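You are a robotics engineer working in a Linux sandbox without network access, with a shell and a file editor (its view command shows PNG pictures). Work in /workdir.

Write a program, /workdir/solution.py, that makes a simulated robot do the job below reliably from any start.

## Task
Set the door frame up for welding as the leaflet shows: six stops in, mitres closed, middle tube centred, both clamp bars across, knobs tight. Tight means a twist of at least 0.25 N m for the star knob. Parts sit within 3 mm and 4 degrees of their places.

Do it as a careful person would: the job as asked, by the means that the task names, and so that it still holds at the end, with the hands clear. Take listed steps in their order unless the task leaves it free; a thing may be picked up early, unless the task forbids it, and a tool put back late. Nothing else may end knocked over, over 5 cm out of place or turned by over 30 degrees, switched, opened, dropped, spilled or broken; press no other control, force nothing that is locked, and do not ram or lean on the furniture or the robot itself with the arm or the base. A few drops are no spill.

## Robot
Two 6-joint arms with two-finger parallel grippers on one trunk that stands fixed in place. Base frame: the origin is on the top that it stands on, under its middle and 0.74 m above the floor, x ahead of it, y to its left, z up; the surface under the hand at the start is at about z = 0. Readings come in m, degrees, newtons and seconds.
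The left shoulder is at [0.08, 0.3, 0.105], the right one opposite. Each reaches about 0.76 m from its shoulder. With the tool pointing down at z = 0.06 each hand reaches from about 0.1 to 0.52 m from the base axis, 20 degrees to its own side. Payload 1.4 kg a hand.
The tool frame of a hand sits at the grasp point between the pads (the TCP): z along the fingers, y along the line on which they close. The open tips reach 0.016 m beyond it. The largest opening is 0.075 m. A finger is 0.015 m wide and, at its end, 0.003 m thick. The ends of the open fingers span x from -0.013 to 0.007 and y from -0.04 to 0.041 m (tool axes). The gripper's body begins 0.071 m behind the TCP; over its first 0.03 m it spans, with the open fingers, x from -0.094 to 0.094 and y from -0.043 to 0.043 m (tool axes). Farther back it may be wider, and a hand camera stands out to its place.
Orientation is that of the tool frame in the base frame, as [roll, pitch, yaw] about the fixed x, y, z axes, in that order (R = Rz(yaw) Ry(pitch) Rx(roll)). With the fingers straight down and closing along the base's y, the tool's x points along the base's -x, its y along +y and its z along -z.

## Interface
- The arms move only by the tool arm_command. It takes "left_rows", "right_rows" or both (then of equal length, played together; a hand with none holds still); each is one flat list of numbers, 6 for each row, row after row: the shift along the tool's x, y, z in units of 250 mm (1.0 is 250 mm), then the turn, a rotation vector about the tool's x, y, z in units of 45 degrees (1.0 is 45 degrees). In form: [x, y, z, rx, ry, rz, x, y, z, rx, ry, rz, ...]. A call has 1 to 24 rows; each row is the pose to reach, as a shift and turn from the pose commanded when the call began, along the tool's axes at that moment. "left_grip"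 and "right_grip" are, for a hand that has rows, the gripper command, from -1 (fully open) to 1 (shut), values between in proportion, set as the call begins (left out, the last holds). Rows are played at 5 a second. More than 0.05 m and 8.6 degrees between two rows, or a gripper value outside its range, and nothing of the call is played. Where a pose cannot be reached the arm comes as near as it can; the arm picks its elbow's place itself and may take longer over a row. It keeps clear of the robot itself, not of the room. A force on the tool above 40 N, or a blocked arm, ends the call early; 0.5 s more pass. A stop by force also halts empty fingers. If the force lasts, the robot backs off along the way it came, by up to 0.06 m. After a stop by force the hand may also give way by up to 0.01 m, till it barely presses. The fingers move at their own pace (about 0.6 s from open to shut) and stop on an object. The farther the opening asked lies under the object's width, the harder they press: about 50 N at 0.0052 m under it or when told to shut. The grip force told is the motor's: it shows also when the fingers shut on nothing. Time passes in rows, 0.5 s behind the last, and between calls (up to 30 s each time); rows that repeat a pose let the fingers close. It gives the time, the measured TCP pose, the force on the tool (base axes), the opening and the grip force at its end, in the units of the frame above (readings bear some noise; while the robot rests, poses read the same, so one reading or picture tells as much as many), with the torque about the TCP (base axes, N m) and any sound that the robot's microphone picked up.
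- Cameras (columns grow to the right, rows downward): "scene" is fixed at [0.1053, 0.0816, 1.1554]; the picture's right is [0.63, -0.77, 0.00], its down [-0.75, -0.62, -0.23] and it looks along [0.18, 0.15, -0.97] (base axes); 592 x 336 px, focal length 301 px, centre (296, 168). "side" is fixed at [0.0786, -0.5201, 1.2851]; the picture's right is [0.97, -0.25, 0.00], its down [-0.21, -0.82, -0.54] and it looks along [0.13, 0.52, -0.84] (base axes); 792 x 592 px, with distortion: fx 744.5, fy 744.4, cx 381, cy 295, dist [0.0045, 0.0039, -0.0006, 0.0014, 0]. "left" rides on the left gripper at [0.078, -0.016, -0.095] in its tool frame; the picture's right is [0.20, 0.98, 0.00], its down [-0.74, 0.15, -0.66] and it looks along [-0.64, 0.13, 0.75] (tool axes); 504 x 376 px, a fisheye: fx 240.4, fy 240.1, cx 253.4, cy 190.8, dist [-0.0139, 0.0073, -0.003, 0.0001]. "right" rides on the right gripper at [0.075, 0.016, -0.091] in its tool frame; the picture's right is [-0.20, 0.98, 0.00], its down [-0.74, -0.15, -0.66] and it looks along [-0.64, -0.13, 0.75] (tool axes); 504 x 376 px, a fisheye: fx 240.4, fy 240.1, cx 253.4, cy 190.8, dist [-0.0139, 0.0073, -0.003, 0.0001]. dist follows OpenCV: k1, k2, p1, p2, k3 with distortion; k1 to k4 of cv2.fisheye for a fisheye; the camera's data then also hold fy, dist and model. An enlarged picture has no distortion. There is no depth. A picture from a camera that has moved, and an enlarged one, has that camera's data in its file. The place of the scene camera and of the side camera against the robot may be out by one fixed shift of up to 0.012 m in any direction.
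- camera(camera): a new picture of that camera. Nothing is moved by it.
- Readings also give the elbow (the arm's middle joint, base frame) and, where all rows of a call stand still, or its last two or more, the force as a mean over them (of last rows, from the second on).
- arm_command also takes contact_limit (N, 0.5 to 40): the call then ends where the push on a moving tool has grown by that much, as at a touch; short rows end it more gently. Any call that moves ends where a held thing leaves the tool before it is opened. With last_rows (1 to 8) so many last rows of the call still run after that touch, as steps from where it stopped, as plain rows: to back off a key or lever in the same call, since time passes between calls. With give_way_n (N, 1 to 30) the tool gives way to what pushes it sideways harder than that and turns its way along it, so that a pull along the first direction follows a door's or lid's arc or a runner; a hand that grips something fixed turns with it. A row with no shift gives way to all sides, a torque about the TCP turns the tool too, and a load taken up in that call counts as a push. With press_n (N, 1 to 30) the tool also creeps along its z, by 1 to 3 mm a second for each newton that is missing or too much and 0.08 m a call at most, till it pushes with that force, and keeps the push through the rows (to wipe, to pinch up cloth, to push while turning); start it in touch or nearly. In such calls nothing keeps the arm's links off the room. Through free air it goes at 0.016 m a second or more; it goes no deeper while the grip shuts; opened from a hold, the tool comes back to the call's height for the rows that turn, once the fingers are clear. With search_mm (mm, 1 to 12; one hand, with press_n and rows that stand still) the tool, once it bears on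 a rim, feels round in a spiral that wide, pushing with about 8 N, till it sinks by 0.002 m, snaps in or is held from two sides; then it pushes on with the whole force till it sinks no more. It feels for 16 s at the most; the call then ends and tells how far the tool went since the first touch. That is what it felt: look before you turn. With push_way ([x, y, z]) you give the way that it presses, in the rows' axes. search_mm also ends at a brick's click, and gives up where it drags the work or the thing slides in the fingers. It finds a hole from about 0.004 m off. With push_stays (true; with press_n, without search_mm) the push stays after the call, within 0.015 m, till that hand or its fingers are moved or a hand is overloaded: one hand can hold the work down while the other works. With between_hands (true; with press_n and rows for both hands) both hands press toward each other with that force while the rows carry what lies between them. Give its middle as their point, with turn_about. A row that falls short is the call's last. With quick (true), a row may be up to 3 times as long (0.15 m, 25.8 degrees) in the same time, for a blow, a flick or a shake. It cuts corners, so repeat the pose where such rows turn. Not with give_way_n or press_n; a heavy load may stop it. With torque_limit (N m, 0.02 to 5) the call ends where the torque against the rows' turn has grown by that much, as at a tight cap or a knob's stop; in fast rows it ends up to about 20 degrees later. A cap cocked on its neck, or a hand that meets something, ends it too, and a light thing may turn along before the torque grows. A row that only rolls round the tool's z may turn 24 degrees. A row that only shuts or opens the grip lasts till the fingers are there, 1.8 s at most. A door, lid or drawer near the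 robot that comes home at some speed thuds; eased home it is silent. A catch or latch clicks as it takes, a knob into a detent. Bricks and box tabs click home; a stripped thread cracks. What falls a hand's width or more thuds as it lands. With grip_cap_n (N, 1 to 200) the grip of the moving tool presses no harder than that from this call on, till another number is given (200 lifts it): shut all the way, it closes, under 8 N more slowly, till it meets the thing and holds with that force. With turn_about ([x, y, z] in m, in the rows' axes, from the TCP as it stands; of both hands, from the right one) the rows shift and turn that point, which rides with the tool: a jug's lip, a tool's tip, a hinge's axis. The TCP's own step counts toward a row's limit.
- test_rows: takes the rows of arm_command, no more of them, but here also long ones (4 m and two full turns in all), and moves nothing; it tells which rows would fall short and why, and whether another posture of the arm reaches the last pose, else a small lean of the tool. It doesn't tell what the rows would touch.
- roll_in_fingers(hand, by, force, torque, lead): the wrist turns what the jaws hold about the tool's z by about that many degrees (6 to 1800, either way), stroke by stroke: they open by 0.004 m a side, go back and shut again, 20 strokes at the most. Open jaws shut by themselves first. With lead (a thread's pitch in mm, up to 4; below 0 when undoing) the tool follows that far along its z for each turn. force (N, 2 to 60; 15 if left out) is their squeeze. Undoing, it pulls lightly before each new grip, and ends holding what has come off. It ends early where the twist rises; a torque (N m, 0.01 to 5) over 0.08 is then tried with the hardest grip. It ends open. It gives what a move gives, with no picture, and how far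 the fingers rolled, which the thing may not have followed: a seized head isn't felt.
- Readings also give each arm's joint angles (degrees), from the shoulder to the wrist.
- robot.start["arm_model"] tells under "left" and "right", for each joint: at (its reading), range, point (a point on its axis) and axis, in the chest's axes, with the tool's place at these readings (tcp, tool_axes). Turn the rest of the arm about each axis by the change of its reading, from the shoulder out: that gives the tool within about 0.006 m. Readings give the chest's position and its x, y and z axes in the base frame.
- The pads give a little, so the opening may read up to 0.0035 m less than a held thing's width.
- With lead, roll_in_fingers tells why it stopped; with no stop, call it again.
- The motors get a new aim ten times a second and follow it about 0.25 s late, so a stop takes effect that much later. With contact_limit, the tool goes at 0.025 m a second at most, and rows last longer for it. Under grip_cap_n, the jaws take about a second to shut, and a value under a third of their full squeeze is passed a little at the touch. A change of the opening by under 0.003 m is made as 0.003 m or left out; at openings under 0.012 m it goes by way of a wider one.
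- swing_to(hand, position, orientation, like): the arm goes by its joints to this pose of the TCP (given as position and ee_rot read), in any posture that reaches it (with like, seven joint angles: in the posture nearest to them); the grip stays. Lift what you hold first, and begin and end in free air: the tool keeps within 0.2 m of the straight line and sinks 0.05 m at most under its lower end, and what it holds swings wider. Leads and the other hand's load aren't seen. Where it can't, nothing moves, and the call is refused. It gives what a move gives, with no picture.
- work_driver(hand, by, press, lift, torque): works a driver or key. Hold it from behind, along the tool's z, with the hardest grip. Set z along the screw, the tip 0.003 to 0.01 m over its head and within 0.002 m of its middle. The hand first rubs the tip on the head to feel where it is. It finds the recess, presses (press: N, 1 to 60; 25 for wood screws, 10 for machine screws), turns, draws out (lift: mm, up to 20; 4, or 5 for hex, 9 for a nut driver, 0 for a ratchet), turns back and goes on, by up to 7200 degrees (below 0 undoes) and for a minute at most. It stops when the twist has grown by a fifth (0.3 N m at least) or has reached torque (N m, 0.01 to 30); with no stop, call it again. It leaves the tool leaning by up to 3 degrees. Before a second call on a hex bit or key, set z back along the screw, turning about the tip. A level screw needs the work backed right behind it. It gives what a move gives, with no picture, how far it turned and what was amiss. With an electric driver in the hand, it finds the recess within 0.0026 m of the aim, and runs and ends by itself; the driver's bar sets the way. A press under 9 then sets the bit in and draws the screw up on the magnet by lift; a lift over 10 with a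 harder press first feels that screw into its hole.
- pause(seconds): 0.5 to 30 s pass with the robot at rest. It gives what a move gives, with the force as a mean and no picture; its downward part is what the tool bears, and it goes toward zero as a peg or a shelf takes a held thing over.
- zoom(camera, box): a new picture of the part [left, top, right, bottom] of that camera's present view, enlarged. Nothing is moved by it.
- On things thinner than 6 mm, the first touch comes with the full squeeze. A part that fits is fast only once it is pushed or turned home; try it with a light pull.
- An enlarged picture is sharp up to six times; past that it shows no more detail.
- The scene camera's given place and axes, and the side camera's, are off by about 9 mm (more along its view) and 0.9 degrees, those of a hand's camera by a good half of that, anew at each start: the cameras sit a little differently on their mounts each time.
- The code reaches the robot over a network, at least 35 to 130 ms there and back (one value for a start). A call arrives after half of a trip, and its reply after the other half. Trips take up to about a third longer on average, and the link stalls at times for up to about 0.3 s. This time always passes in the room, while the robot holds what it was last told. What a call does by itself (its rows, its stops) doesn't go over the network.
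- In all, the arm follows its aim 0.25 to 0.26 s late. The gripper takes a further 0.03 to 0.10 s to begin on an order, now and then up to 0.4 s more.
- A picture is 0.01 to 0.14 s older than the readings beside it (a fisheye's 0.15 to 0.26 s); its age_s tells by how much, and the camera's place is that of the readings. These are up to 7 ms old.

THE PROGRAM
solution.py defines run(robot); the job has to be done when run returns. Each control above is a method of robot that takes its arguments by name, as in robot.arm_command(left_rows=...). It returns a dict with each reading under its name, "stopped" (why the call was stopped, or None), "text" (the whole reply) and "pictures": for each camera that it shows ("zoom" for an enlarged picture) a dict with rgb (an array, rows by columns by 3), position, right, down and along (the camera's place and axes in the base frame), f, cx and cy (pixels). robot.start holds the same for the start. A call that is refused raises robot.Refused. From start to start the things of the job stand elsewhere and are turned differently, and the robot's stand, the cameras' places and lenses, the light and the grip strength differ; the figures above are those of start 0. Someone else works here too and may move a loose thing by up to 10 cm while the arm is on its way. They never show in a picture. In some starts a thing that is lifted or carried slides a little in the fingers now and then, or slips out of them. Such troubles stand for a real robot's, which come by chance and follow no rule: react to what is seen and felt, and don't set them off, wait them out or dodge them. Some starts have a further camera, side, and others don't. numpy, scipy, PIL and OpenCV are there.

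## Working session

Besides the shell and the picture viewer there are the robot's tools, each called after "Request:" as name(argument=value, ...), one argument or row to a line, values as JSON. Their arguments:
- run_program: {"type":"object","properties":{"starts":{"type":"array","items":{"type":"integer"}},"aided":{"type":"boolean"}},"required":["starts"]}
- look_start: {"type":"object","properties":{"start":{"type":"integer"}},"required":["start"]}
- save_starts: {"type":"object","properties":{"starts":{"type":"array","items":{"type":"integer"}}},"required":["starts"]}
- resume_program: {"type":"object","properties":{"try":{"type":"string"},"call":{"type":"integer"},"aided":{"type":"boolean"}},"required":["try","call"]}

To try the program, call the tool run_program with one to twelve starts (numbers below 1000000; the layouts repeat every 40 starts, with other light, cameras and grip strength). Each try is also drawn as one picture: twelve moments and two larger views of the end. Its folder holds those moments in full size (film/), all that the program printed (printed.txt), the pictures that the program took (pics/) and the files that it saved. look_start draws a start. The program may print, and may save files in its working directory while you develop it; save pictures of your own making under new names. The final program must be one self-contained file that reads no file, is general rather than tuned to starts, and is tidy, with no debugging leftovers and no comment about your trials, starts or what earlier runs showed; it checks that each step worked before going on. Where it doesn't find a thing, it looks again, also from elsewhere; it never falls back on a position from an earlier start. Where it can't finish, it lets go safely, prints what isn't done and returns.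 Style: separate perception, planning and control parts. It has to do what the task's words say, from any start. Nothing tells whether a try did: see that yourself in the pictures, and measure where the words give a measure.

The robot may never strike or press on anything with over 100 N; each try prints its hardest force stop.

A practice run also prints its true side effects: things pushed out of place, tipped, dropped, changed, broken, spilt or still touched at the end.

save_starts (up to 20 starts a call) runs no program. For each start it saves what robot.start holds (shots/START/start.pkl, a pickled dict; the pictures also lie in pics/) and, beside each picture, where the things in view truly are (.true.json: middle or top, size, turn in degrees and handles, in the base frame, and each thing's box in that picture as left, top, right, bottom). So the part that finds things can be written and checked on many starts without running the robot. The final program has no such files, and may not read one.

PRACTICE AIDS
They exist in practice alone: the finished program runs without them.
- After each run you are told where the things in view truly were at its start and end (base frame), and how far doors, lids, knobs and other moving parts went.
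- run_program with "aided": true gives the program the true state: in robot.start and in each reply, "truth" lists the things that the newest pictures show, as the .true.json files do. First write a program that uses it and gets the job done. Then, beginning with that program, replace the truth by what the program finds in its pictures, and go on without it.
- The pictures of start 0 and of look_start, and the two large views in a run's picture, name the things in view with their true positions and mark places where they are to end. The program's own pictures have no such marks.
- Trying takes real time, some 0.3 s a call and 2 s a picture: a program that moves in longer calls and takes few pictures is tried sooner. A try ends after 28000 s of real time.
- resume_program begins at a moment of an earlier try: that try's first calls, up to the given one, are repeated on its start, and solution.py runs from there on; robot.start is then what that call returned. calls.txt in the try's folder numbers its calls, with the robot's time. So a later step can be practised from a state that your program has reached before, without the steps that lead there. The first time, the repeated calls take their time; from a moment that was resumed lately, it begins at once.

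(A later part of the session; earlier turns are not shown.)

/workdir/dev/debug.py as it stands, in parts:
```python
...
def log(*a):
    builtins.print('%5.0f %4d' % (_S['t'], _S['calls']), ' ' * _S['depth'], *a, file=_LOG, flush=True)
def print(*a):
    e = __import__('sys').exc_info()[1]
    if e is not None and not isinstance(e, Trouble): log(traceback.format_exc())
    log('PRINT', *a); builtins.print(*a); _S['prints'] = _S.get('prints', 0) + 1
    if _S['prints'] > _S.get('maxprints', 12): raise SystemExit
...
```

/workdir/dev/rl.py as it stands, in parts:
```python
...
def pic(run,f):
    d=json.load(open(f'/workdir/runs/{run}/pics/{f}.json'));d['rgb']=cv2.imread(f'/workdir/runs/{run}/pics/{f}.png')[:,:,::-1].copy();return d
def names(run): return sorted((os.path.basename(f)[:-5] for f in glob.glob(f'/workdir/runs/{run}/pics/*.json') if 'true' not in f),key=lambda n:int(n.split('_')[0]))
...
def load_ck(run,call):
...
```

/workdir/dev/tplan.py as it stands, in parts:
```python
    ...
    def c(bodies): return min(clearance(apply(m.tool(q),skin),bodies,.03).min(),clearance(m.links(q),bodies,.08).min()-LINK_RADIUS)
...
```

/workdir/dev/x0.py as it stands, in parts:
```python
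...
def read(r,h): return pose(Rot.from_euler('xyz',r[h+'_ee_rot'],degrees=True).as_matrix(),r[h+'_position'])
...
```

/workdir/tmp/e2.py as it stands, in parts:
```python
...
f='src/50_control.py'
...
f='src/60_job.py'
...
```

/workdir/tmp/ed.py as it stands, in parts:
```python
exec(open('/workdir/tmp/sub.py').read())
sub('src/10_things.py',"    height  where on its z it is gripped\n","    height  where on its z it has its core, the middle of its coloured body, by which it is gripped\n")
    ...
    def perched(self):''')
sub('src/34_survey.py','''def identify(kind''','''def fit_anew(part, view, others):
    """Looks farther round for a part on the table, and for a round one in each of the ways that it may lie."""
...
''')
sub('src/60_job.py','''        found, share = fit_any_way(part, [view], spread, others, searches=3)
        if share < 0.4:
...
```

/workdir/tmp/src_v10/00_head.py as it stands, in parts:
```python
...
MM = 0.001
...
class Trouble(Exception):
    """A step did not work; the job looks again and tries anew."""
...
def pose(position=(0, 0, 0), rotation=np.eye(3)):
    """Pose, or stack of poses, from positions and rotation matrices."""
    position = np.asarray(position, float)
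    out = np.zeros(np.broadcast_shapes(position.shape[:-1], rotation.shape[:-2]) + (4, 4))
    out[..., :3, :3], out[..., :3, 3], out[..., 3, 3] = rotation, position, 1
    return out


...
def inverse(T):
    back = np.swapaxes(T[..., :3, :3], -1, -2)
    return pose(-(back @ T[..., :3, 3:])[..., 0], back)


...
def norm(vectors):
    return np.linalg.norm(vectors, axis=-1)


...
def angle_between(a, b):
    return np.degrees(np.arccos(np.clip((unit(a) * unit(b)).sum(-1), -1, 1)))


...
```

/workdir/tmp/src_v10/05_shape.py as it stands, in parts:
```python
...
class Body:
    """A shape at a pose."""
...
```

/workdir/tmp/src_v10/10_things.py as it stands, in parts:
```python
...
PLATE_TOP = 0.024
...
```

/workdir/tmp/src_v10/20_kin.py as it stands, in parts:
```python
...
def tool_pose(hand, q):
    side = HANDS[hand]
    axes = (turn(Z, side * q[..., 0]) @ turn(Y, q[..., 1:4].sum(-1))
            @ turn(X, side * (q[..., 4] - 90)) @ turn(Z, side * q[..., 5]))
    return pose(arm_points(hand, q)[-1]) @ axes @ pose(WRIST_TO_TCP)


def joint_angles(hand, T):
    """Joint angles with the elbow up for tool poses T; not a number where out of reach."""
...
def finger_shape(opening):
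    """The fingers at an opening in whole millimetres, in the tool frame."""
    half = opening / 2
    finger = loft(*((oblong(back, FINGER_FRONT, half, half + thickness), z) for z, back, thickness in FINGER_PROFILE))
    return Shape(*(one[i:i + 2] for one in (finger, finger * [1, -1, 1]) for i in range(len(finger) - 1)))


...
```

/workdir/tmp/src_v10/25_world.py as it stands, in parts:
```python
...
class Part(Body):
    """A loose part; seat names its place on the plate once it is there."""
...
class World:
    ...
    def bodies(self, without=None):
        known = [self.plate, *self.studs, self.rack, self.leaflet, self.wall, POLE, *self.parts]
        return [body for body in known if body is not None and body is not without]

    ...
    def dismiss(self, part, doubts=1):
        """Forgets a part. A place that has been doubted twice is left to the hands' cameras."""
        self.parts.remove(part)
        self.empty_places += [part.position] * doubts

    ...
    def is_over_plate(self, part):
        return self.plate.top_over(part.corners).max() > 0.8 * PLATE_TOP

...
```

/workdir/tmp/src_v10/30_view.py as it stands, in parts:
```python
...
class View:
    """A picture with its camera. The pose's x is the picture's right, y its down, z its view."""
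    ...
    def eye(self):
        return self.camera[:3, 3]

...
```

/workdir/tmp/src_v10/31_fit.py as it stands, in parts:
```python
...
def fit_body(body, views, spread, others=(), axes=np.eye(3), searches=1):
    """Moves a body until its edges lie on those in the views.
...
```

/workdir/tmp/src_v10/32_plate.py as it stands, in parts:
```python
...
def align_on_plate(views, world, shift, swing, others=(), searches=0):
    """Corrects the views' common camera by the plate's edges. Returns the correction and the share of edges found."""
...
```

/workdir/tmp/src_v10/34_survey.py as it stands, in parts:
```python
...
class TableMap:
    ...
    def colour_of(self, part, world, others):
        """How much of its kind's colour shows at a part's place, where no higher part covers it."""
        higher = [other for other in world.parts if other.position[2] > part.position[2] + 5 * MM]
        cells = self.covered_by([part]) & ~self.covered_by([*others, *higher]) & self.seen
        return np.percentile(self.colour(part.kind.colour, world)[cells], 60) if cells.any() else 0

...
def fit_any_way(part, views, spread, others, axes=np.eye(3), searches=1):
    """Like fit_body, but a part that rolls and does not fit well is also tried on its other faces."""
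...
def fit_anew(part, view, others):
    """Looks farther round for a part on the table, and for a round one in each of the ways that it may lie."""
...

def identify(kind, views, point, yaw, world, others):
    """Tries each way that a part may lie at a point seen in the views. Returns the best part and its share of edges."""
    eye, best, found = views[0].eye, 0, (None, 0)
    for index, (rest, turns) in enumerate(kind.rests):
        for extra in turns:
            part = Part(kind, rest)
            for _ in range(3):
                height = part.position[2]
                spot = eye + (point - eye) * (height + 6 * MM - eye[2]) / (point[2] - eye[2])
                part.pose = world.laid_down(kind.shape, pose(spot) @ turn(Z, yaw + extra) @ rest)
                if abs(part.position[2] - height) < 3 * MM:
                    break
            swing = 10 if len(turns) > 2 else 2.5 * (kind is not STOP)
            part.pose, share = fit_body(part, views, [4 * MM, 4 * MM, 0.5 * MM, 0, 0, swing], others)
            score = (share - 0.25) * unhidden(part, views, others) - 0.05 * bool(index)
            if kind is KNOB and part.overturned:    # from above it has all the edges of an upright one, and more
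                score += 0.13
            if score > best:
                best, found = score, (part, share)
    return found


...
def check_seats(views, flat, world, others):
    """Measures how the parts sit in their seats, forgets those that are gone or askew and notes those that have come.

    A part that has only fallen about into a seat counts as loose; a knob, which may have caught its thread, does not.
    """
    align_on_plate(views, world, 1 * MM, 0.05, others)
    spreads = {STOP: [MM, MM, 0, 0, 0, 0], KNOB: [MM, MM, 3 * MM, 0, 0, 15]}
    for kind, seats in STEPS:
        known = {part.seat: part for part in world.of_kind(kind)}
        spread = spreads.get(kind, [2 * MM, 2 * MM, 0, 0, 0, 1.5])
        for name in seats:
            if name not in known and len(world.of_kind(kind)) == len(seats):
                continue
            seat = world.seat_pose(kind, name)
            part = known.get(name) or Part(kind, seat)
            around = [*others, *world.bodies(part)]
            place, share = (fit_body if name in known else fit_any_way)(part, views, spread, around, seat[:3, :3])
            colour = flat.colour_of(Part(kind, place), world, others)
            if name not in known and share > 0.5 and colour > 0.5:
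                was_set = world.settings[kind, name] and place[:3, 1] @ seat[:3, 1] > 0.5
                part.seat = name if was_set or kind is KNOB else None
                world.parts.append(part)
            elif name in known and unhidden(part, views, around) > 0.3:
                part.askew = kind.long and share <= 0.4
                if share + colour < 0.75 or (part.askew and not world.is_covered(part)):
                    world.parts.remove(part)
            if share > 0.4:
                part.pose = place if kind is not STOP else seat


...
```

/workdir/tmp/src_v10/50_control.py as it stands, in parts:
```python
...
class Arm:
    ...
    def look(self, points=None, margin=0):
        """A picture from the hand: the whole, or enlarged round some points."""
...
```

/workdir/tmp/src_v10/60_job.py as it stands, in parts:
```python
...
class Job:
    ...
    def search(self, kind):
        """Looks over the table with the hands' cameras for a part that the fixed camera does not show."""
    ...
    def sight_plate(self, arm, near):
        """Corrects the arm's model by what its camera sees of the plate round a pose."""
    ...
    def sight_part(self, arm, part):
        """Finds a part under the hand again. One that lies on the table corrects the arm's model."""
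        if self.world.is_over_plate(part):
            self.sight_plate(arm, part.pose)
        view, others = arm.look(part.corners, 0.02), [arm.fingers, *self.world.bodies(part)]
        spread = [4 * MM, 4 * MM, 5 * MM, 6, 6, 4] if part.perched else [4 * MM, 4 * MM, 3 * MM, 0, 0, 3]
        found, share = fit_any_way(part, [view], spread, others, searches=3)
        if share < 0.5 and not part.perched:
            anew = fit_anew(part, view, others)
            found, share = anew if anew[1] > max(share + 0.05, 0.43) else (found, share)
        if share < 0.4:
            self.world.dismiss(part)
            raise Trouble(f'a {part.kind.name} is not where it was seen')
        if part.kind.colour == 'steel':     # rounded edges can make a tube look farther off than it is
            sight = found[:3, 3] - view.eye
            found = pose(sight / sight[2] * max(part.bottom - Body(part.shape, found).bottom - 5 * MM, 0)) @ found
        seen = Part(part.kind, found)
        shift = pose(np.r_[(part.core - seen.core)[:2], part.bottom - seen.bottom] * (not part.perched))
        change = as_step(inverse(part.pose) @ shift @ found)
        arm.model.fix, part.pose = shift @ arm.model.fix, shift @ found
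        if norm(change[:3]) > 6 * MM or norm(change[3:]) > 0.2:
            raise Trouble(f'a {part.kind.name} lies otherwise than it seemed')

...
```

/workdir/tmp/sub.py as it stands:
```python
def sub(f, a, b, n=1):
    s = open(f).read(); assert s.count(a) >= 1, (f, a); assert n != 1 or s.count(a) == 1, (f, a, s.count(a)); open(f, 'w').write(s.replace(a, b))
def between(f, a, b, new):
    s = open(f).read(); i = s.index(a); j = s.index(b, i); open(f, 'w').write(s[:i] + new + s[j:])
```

View /workdir/tmp/t.png

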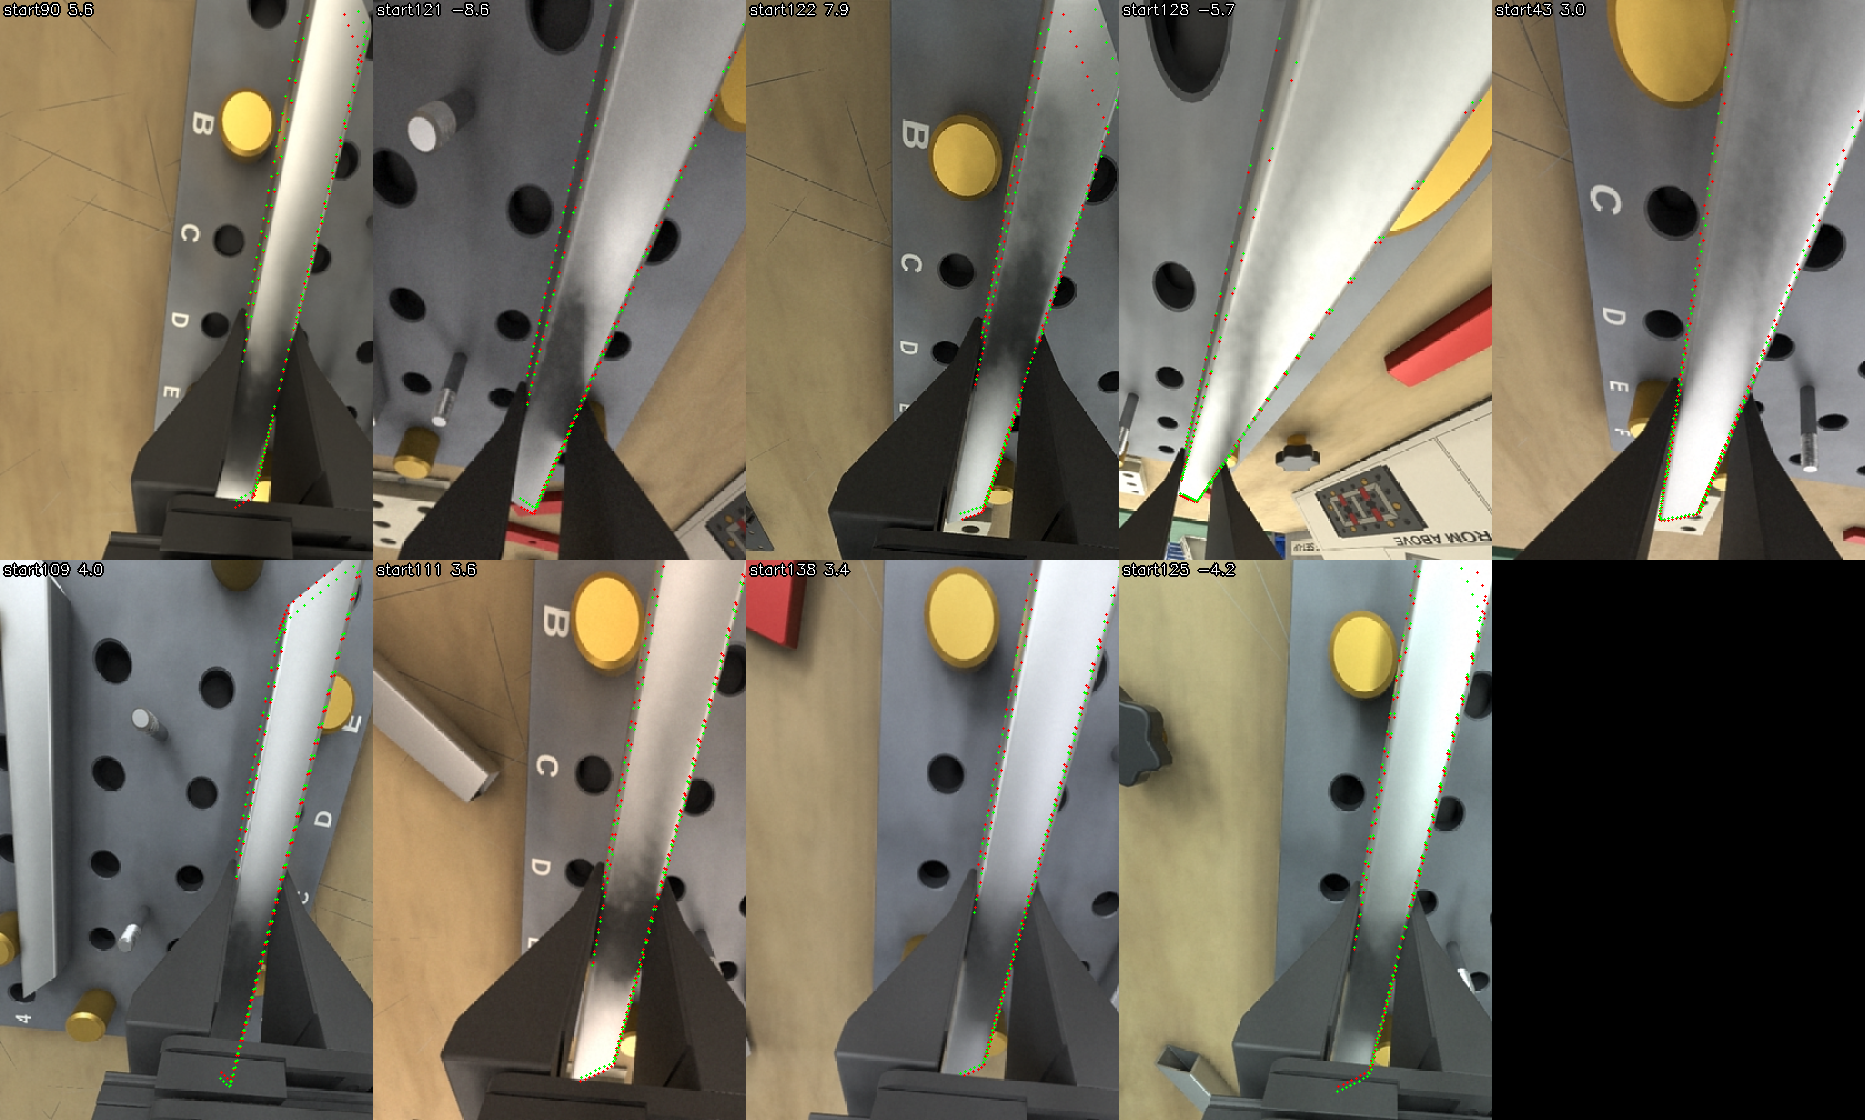

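```bash
cd /workdir && cat > tmp/plate1.py <<'EOF'
# replays the hand's sightings of tubes that lie over the plate
exec(open('/workdir/dev/rl.py').read())
import re
np.set_printoptions(linewidth=200,suppress=True,precision=1)
for run in sys.argv[1:]:
    L=open(f'/workdir/runs/{run}/log.txt').read().split('\n')
    cks={int(f.split('ck_')[1][:-4]) for f in glob.glob(f'/workdir/runs/{run}/ck_*.pkl')}
    N=names(run);C=[l.split() for l in open(f'/workdir/runs/{run}/calls.txt')];C=[c for c in C if c and c[0].isdigit() and c[3] in('camera','zoom')]
    N=[n for n in N if not n.startswith('000')];M={int(c[0]):n for c,n in zip(C,N)}
    for i,l in enumerate(L):
        m=re.search(r' move (\w+) (\w+ tube|clamp bar) None at \[([^\]]*)\]',l)
        if not m: continue
        at=np.array(m[3].split(),float)*MM;ck=int(l.split()[1]);hand=m[1]
        if at[2]<0.02 or ck not in cks: continue
        blk=[b for b in L[i+1:i+8]]
        if any('grip_in_seat' in b for b in blk[:2]): continue
        pf=[b for b in blk if 'fit#' in b and ' plate ' in b];tf=[b for b in blk if 'fit#' in b and m[2] in b]
        if not pf or not tf or int(pf[0].split()[1])>int(tf[0].split()[1]): continue
        c0,c1=int(pf[0].split()[1]),int(tf[0].split()[1])
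        w,ms,st=load_ck(run,ck);part=min(w.parts,key=lambda p:norm(p.position-at));mo=ms[hand];mo.fix=np.eye(4)
        A=st['arms'][hand][0];mount=inverse(tool_pose(hand,A['first_posture']))@View(dict(st['pics'][hand],rgb=np.zeros((2,2,3)))).given
        P=pic(run,M[c0]);q=joint_angles(hand,View(P).given@inverse(mount));tool=mo.tool(q)
        fix,sh=align_on_plate([View(P,tool@mo.mount)],w,2.5*MM,.5,[Body(finger_shape(36),tool)],1)
        tool=fix@tool;view=View(pic(run,M[c1]),tool@mo.mount);others=[Body(finger_shape(36),tool),*w.bodies(part)]
        a=fit_any_way(part,[view],[4*MM,4*MM,5*MM,6,6,4],others,searches=3)
        b=fit_any_way(part,[view],[4*MM,4*MM,1*MM,0,0,3],others,searches=3)
        tilt=lambda T:min(angle_between(T[:3,2],Z),angle_between(T[:3,1],Z),angle_between(T[:3,2],-Z),angle_between(T[:3,1],-Z))
        d=lambda f:'%.2f %s bottom %.1f tilt %.1f'%(f[1],(f[0][:3,3]-part.position)*1e3,Body(part.shape,f[0]).bottom*1e3,tilt(f[0]))
        print(run,ck,m[2][:5],'was bottom %.1f tilt %.1f'%(part.bottom*1e3,tilt(part.pose)),'| free',d(a),'| flat',d(b),flush=True)
EOF
R=$(cd runs; ls -d 045_* 046_* 047_* 051_*); A=$(echo $R | tr ' ' '\n' | awk 'NR%2'); B=$(echo $R | tr ' ' '\n' | awk 'NR%2==0')
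(OMP_NUM_THREADS=1 python3 tmp/plate1.py $A > tmp/pA.txt 2>&1 &  OMP_NUM_THREADS=1 python3 tmp/plate1.py $B > tmp/pB.txt 2>&1; wait); cat tmp/pA.txt tmp/pB.txt | cut -c1-190
```

```text
047_start121 756 long  was bottom 24.0 tilt 0.0 | free 0.81 [ 2.6 -1.8 -5.1] bottom 13.8 tilt 10.9 | flat 0.70 [0.1 0.3 0.2] bottom 24.2 tilt 0.0
051_start122 487 long  was bottom 24.0 tilt 0.0 | free 0.83 [-0.8  1.  -4.3] bottom 15.5 tilt 4.6 | flat 0.72 [-1.3  1.8  0.1] bottom 24.1 tilt 0.0
051_start122 512 long  was bottom 19.0 tilt 5.2 | free 0.85 [-1.4  3.8 -7.9] bottom 17.3 tilt 1.8 | flat 0.58 [-2.8 -3.4 -0.5] bottom 18.5 tilt 5.2
```

```bash
cd /workdir && cat > tmp/e8.py <<'EOF'
exec(open('tmp/sub.py').read())
sub('src/34_survey.py','''def identify(kind,''','''def fit_under_hand(part, view, others, over_plate):
    """Fits a part in a hand's view. Over the plate the camera's height is known well, elsewhere only roughly."""
    spread = [4 * MM, 4 * MM, 5 * MM, 6, 6, 4] if part.perched else [4 * MM, 4 * MM, 3 * MM, 0, 0, 3]
    found, share = fit_any_way(part, [view], spread, others, searches=3)
    if share < 0.5 and not part.perched:
        anew = fit_anew(part, view, others)
        found, share = anew if anew[1] > max(share + 0.05, 0.43) else (found, share)
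    if part.kind.colour == 'steel':     # rounded edges can make a tube look farther off than it is
        bottom, sight = Body(part.shape, found).bottom, found[:3, 3] - view.eye
        if over_plate and bottom < min(part.bottom, PLATE_TOP) - 2 * MM:
            return fit_any_way(part, [view], [4 * MM, 4 * MM, MM, 0, 0, 3], others, searches=3)
        found = pose(sight / sight[2] * max(part.bottom - bottom - 5 * MM, 0)) @ found
    return found, share


def fit_lengthwise(part, share, views, others):
    """Looks far along a long part, whose sides fit their edges however it has slid. Keeps its pose if none is better."""
    place, better = fit_body(part, views, [15 * MM, MM, 0, 0, 0, 0.5], others, part.pose[:3, :3], searches=3)
    has_slid = better > share + 0.04 and norm(place[:3, 3] - part.position) > 4 * MM
    return (place, better) if has_slid else (part.pose, share)


def identify(kind,''')
sub('src/34_survey.py','''            colour = flat.colour_of(Part(kind, place), world, others)
''','''            if kind.long and share > 0.4:
                place, share = fit_lengthwise(Part(kind, place), share, views, around)
            colour = flat.colour_of(Part(kind, place), world, others)
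''')
between('src/60_job.py','''        if self.world.is_over_plate(part):
            self.sight_plate(arm, part.pose)
''','''        seen = Part(part.kind, found)
''','''        over_plate = self.world.is_over_plate(part)
        if over_plate:
            self.sight_plate(arm, part.pose)
        view = arm.look(part.corners, 0.02)
        found, share = fit_under_hand(part, view, [arm.fingers, *self.world.bodies(part)], over_plate)
        if share < 0.4:
            self.world.dismiss(part)
            raise Trouble(f'a {part.kind.name} is not where it was seen')
''')
EOF
cat tmp/sub.py; python3 tmp/e8.py; diff -r tmp/src_v10 src; awk 'length>120' src/*.py
```

```text
def sub(f, a, b, n=1):
    s = open(f).read(); assert s.count(a) >= 1, (f, a); assert n != 1 or s.count(a) == 1, (f, a, s.count(a)); open(f, 'w').write(s.replace(a, b))
def between(f, a, b, new):
    s = open(f).read(); i = s.index(a); j = s.index(b, i); open(f, 'w').write(s[:i] + new + s[j:])
diff -r tmp/src_v10/34_survey.py src/34_survey.py
130a131,152
> def fit_under_hand(part, view, others, over_plate):
>     """Fits a part in a hand's view. Over the plate the camera's height is known well, elsewhere only roughly."""
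>     spread = [4 * MM, 4 * MM, 5 * MM, 6, 6, 4] if part.perched else [4 * MM, 4 * MM, 3 * MM, 0, 0, 3]
>     found, share = fit_any_way(part, [view], spread, others, searches=3)
>     if share < 0.5 and not part.perched:
>         anew = fit_anew(part, view, others)
>         found, share = anew if anew[1] > max(share + 0.05, 0.43) else (found, share)
>     if part.kind.colour == 'steel':     # rounded edges can make a tube look farther off than it is
>         bottom, sight = Body(part.shape, found).bottom, found[:3, 3] - view.eye
>         if over_plate and bottom < min(part.bottom, PLATE_TOP) - 2 * MM:
>             return fit_any_way(part, [view], [4 * MM, 4 * MM, MM, 0, 0, 3], others, searches=3)
>         found = pose(sight / sight[2] * max(part.bottom - bottom - 5 * MM, 0)) @ found
>     return found, share
> 
> 
> def fit_lengthwise(part, share, views, others):
>     """Looks far along a long part, whose sides fit their edges however it has slid. Keeps its pose if none is better."""
>     place, better = fit_body(part, views, [15 * MM, MM, 0, 0, 0, 0.5], others, part.pose[:3, :3], searches=3)
>     has_slid = better > share + 0.04 and norm(place[:3, 3] - part.position) > 4 * MM
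>     return (place, better) if has_slid else (part.pose, share)
> 
> 
215a238,239
>             if kind.long and share > 0.4:
>                 place, share = fit_lengthwise(Part(kind, place), share, views, around)
diff -r tmp/src_v10/60_job.py src/60_job.py
132c132,133
<         if self.world.is_over_plate(part):
---
>         over_plate = self.world.is_over_plate(part)
>         if over_plate:
134,139c135,136
<         view, others = arm.look(part.corners, 0.02), [arm.fingers, *self.world.bodies(part)]
<         spread = [4 * MM, 4 * MM, 5 * MM, 6, 6, 4] if part.perched else [4 * MM, 4 * MM, 3 * MM, 0, 0, 3]
<         found, share = fit_any_way(part, [view], spread, others, searches=3)
<         if share < 0.5 and not part.perched:
<             anew = fit_anew(part, view, others)
<             found, share = anew if anew[1] > max(share + 0.05, 0.43) else (found, share)
---
>         view = arm.look(part.corners, 0.02)
>         found, share = fit_under_hand(part, view, [arm.fingers, *self.world.bodies(part)], over_plate)
143,145d139
<         if part.kind.colour == 'steel':     # rounded edges can make a tube look farther off than it is
<             sight = found[:3, 3] - view.eye
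<             found = pose(sight / sight[2] * max(part.bottom - Body(part.shape, found).bottom - 5 * MM, 0)) @ found
    """Looks far along a long part, whose sides fit their edges however it has slid. Keeps its pose if none is better."""
```

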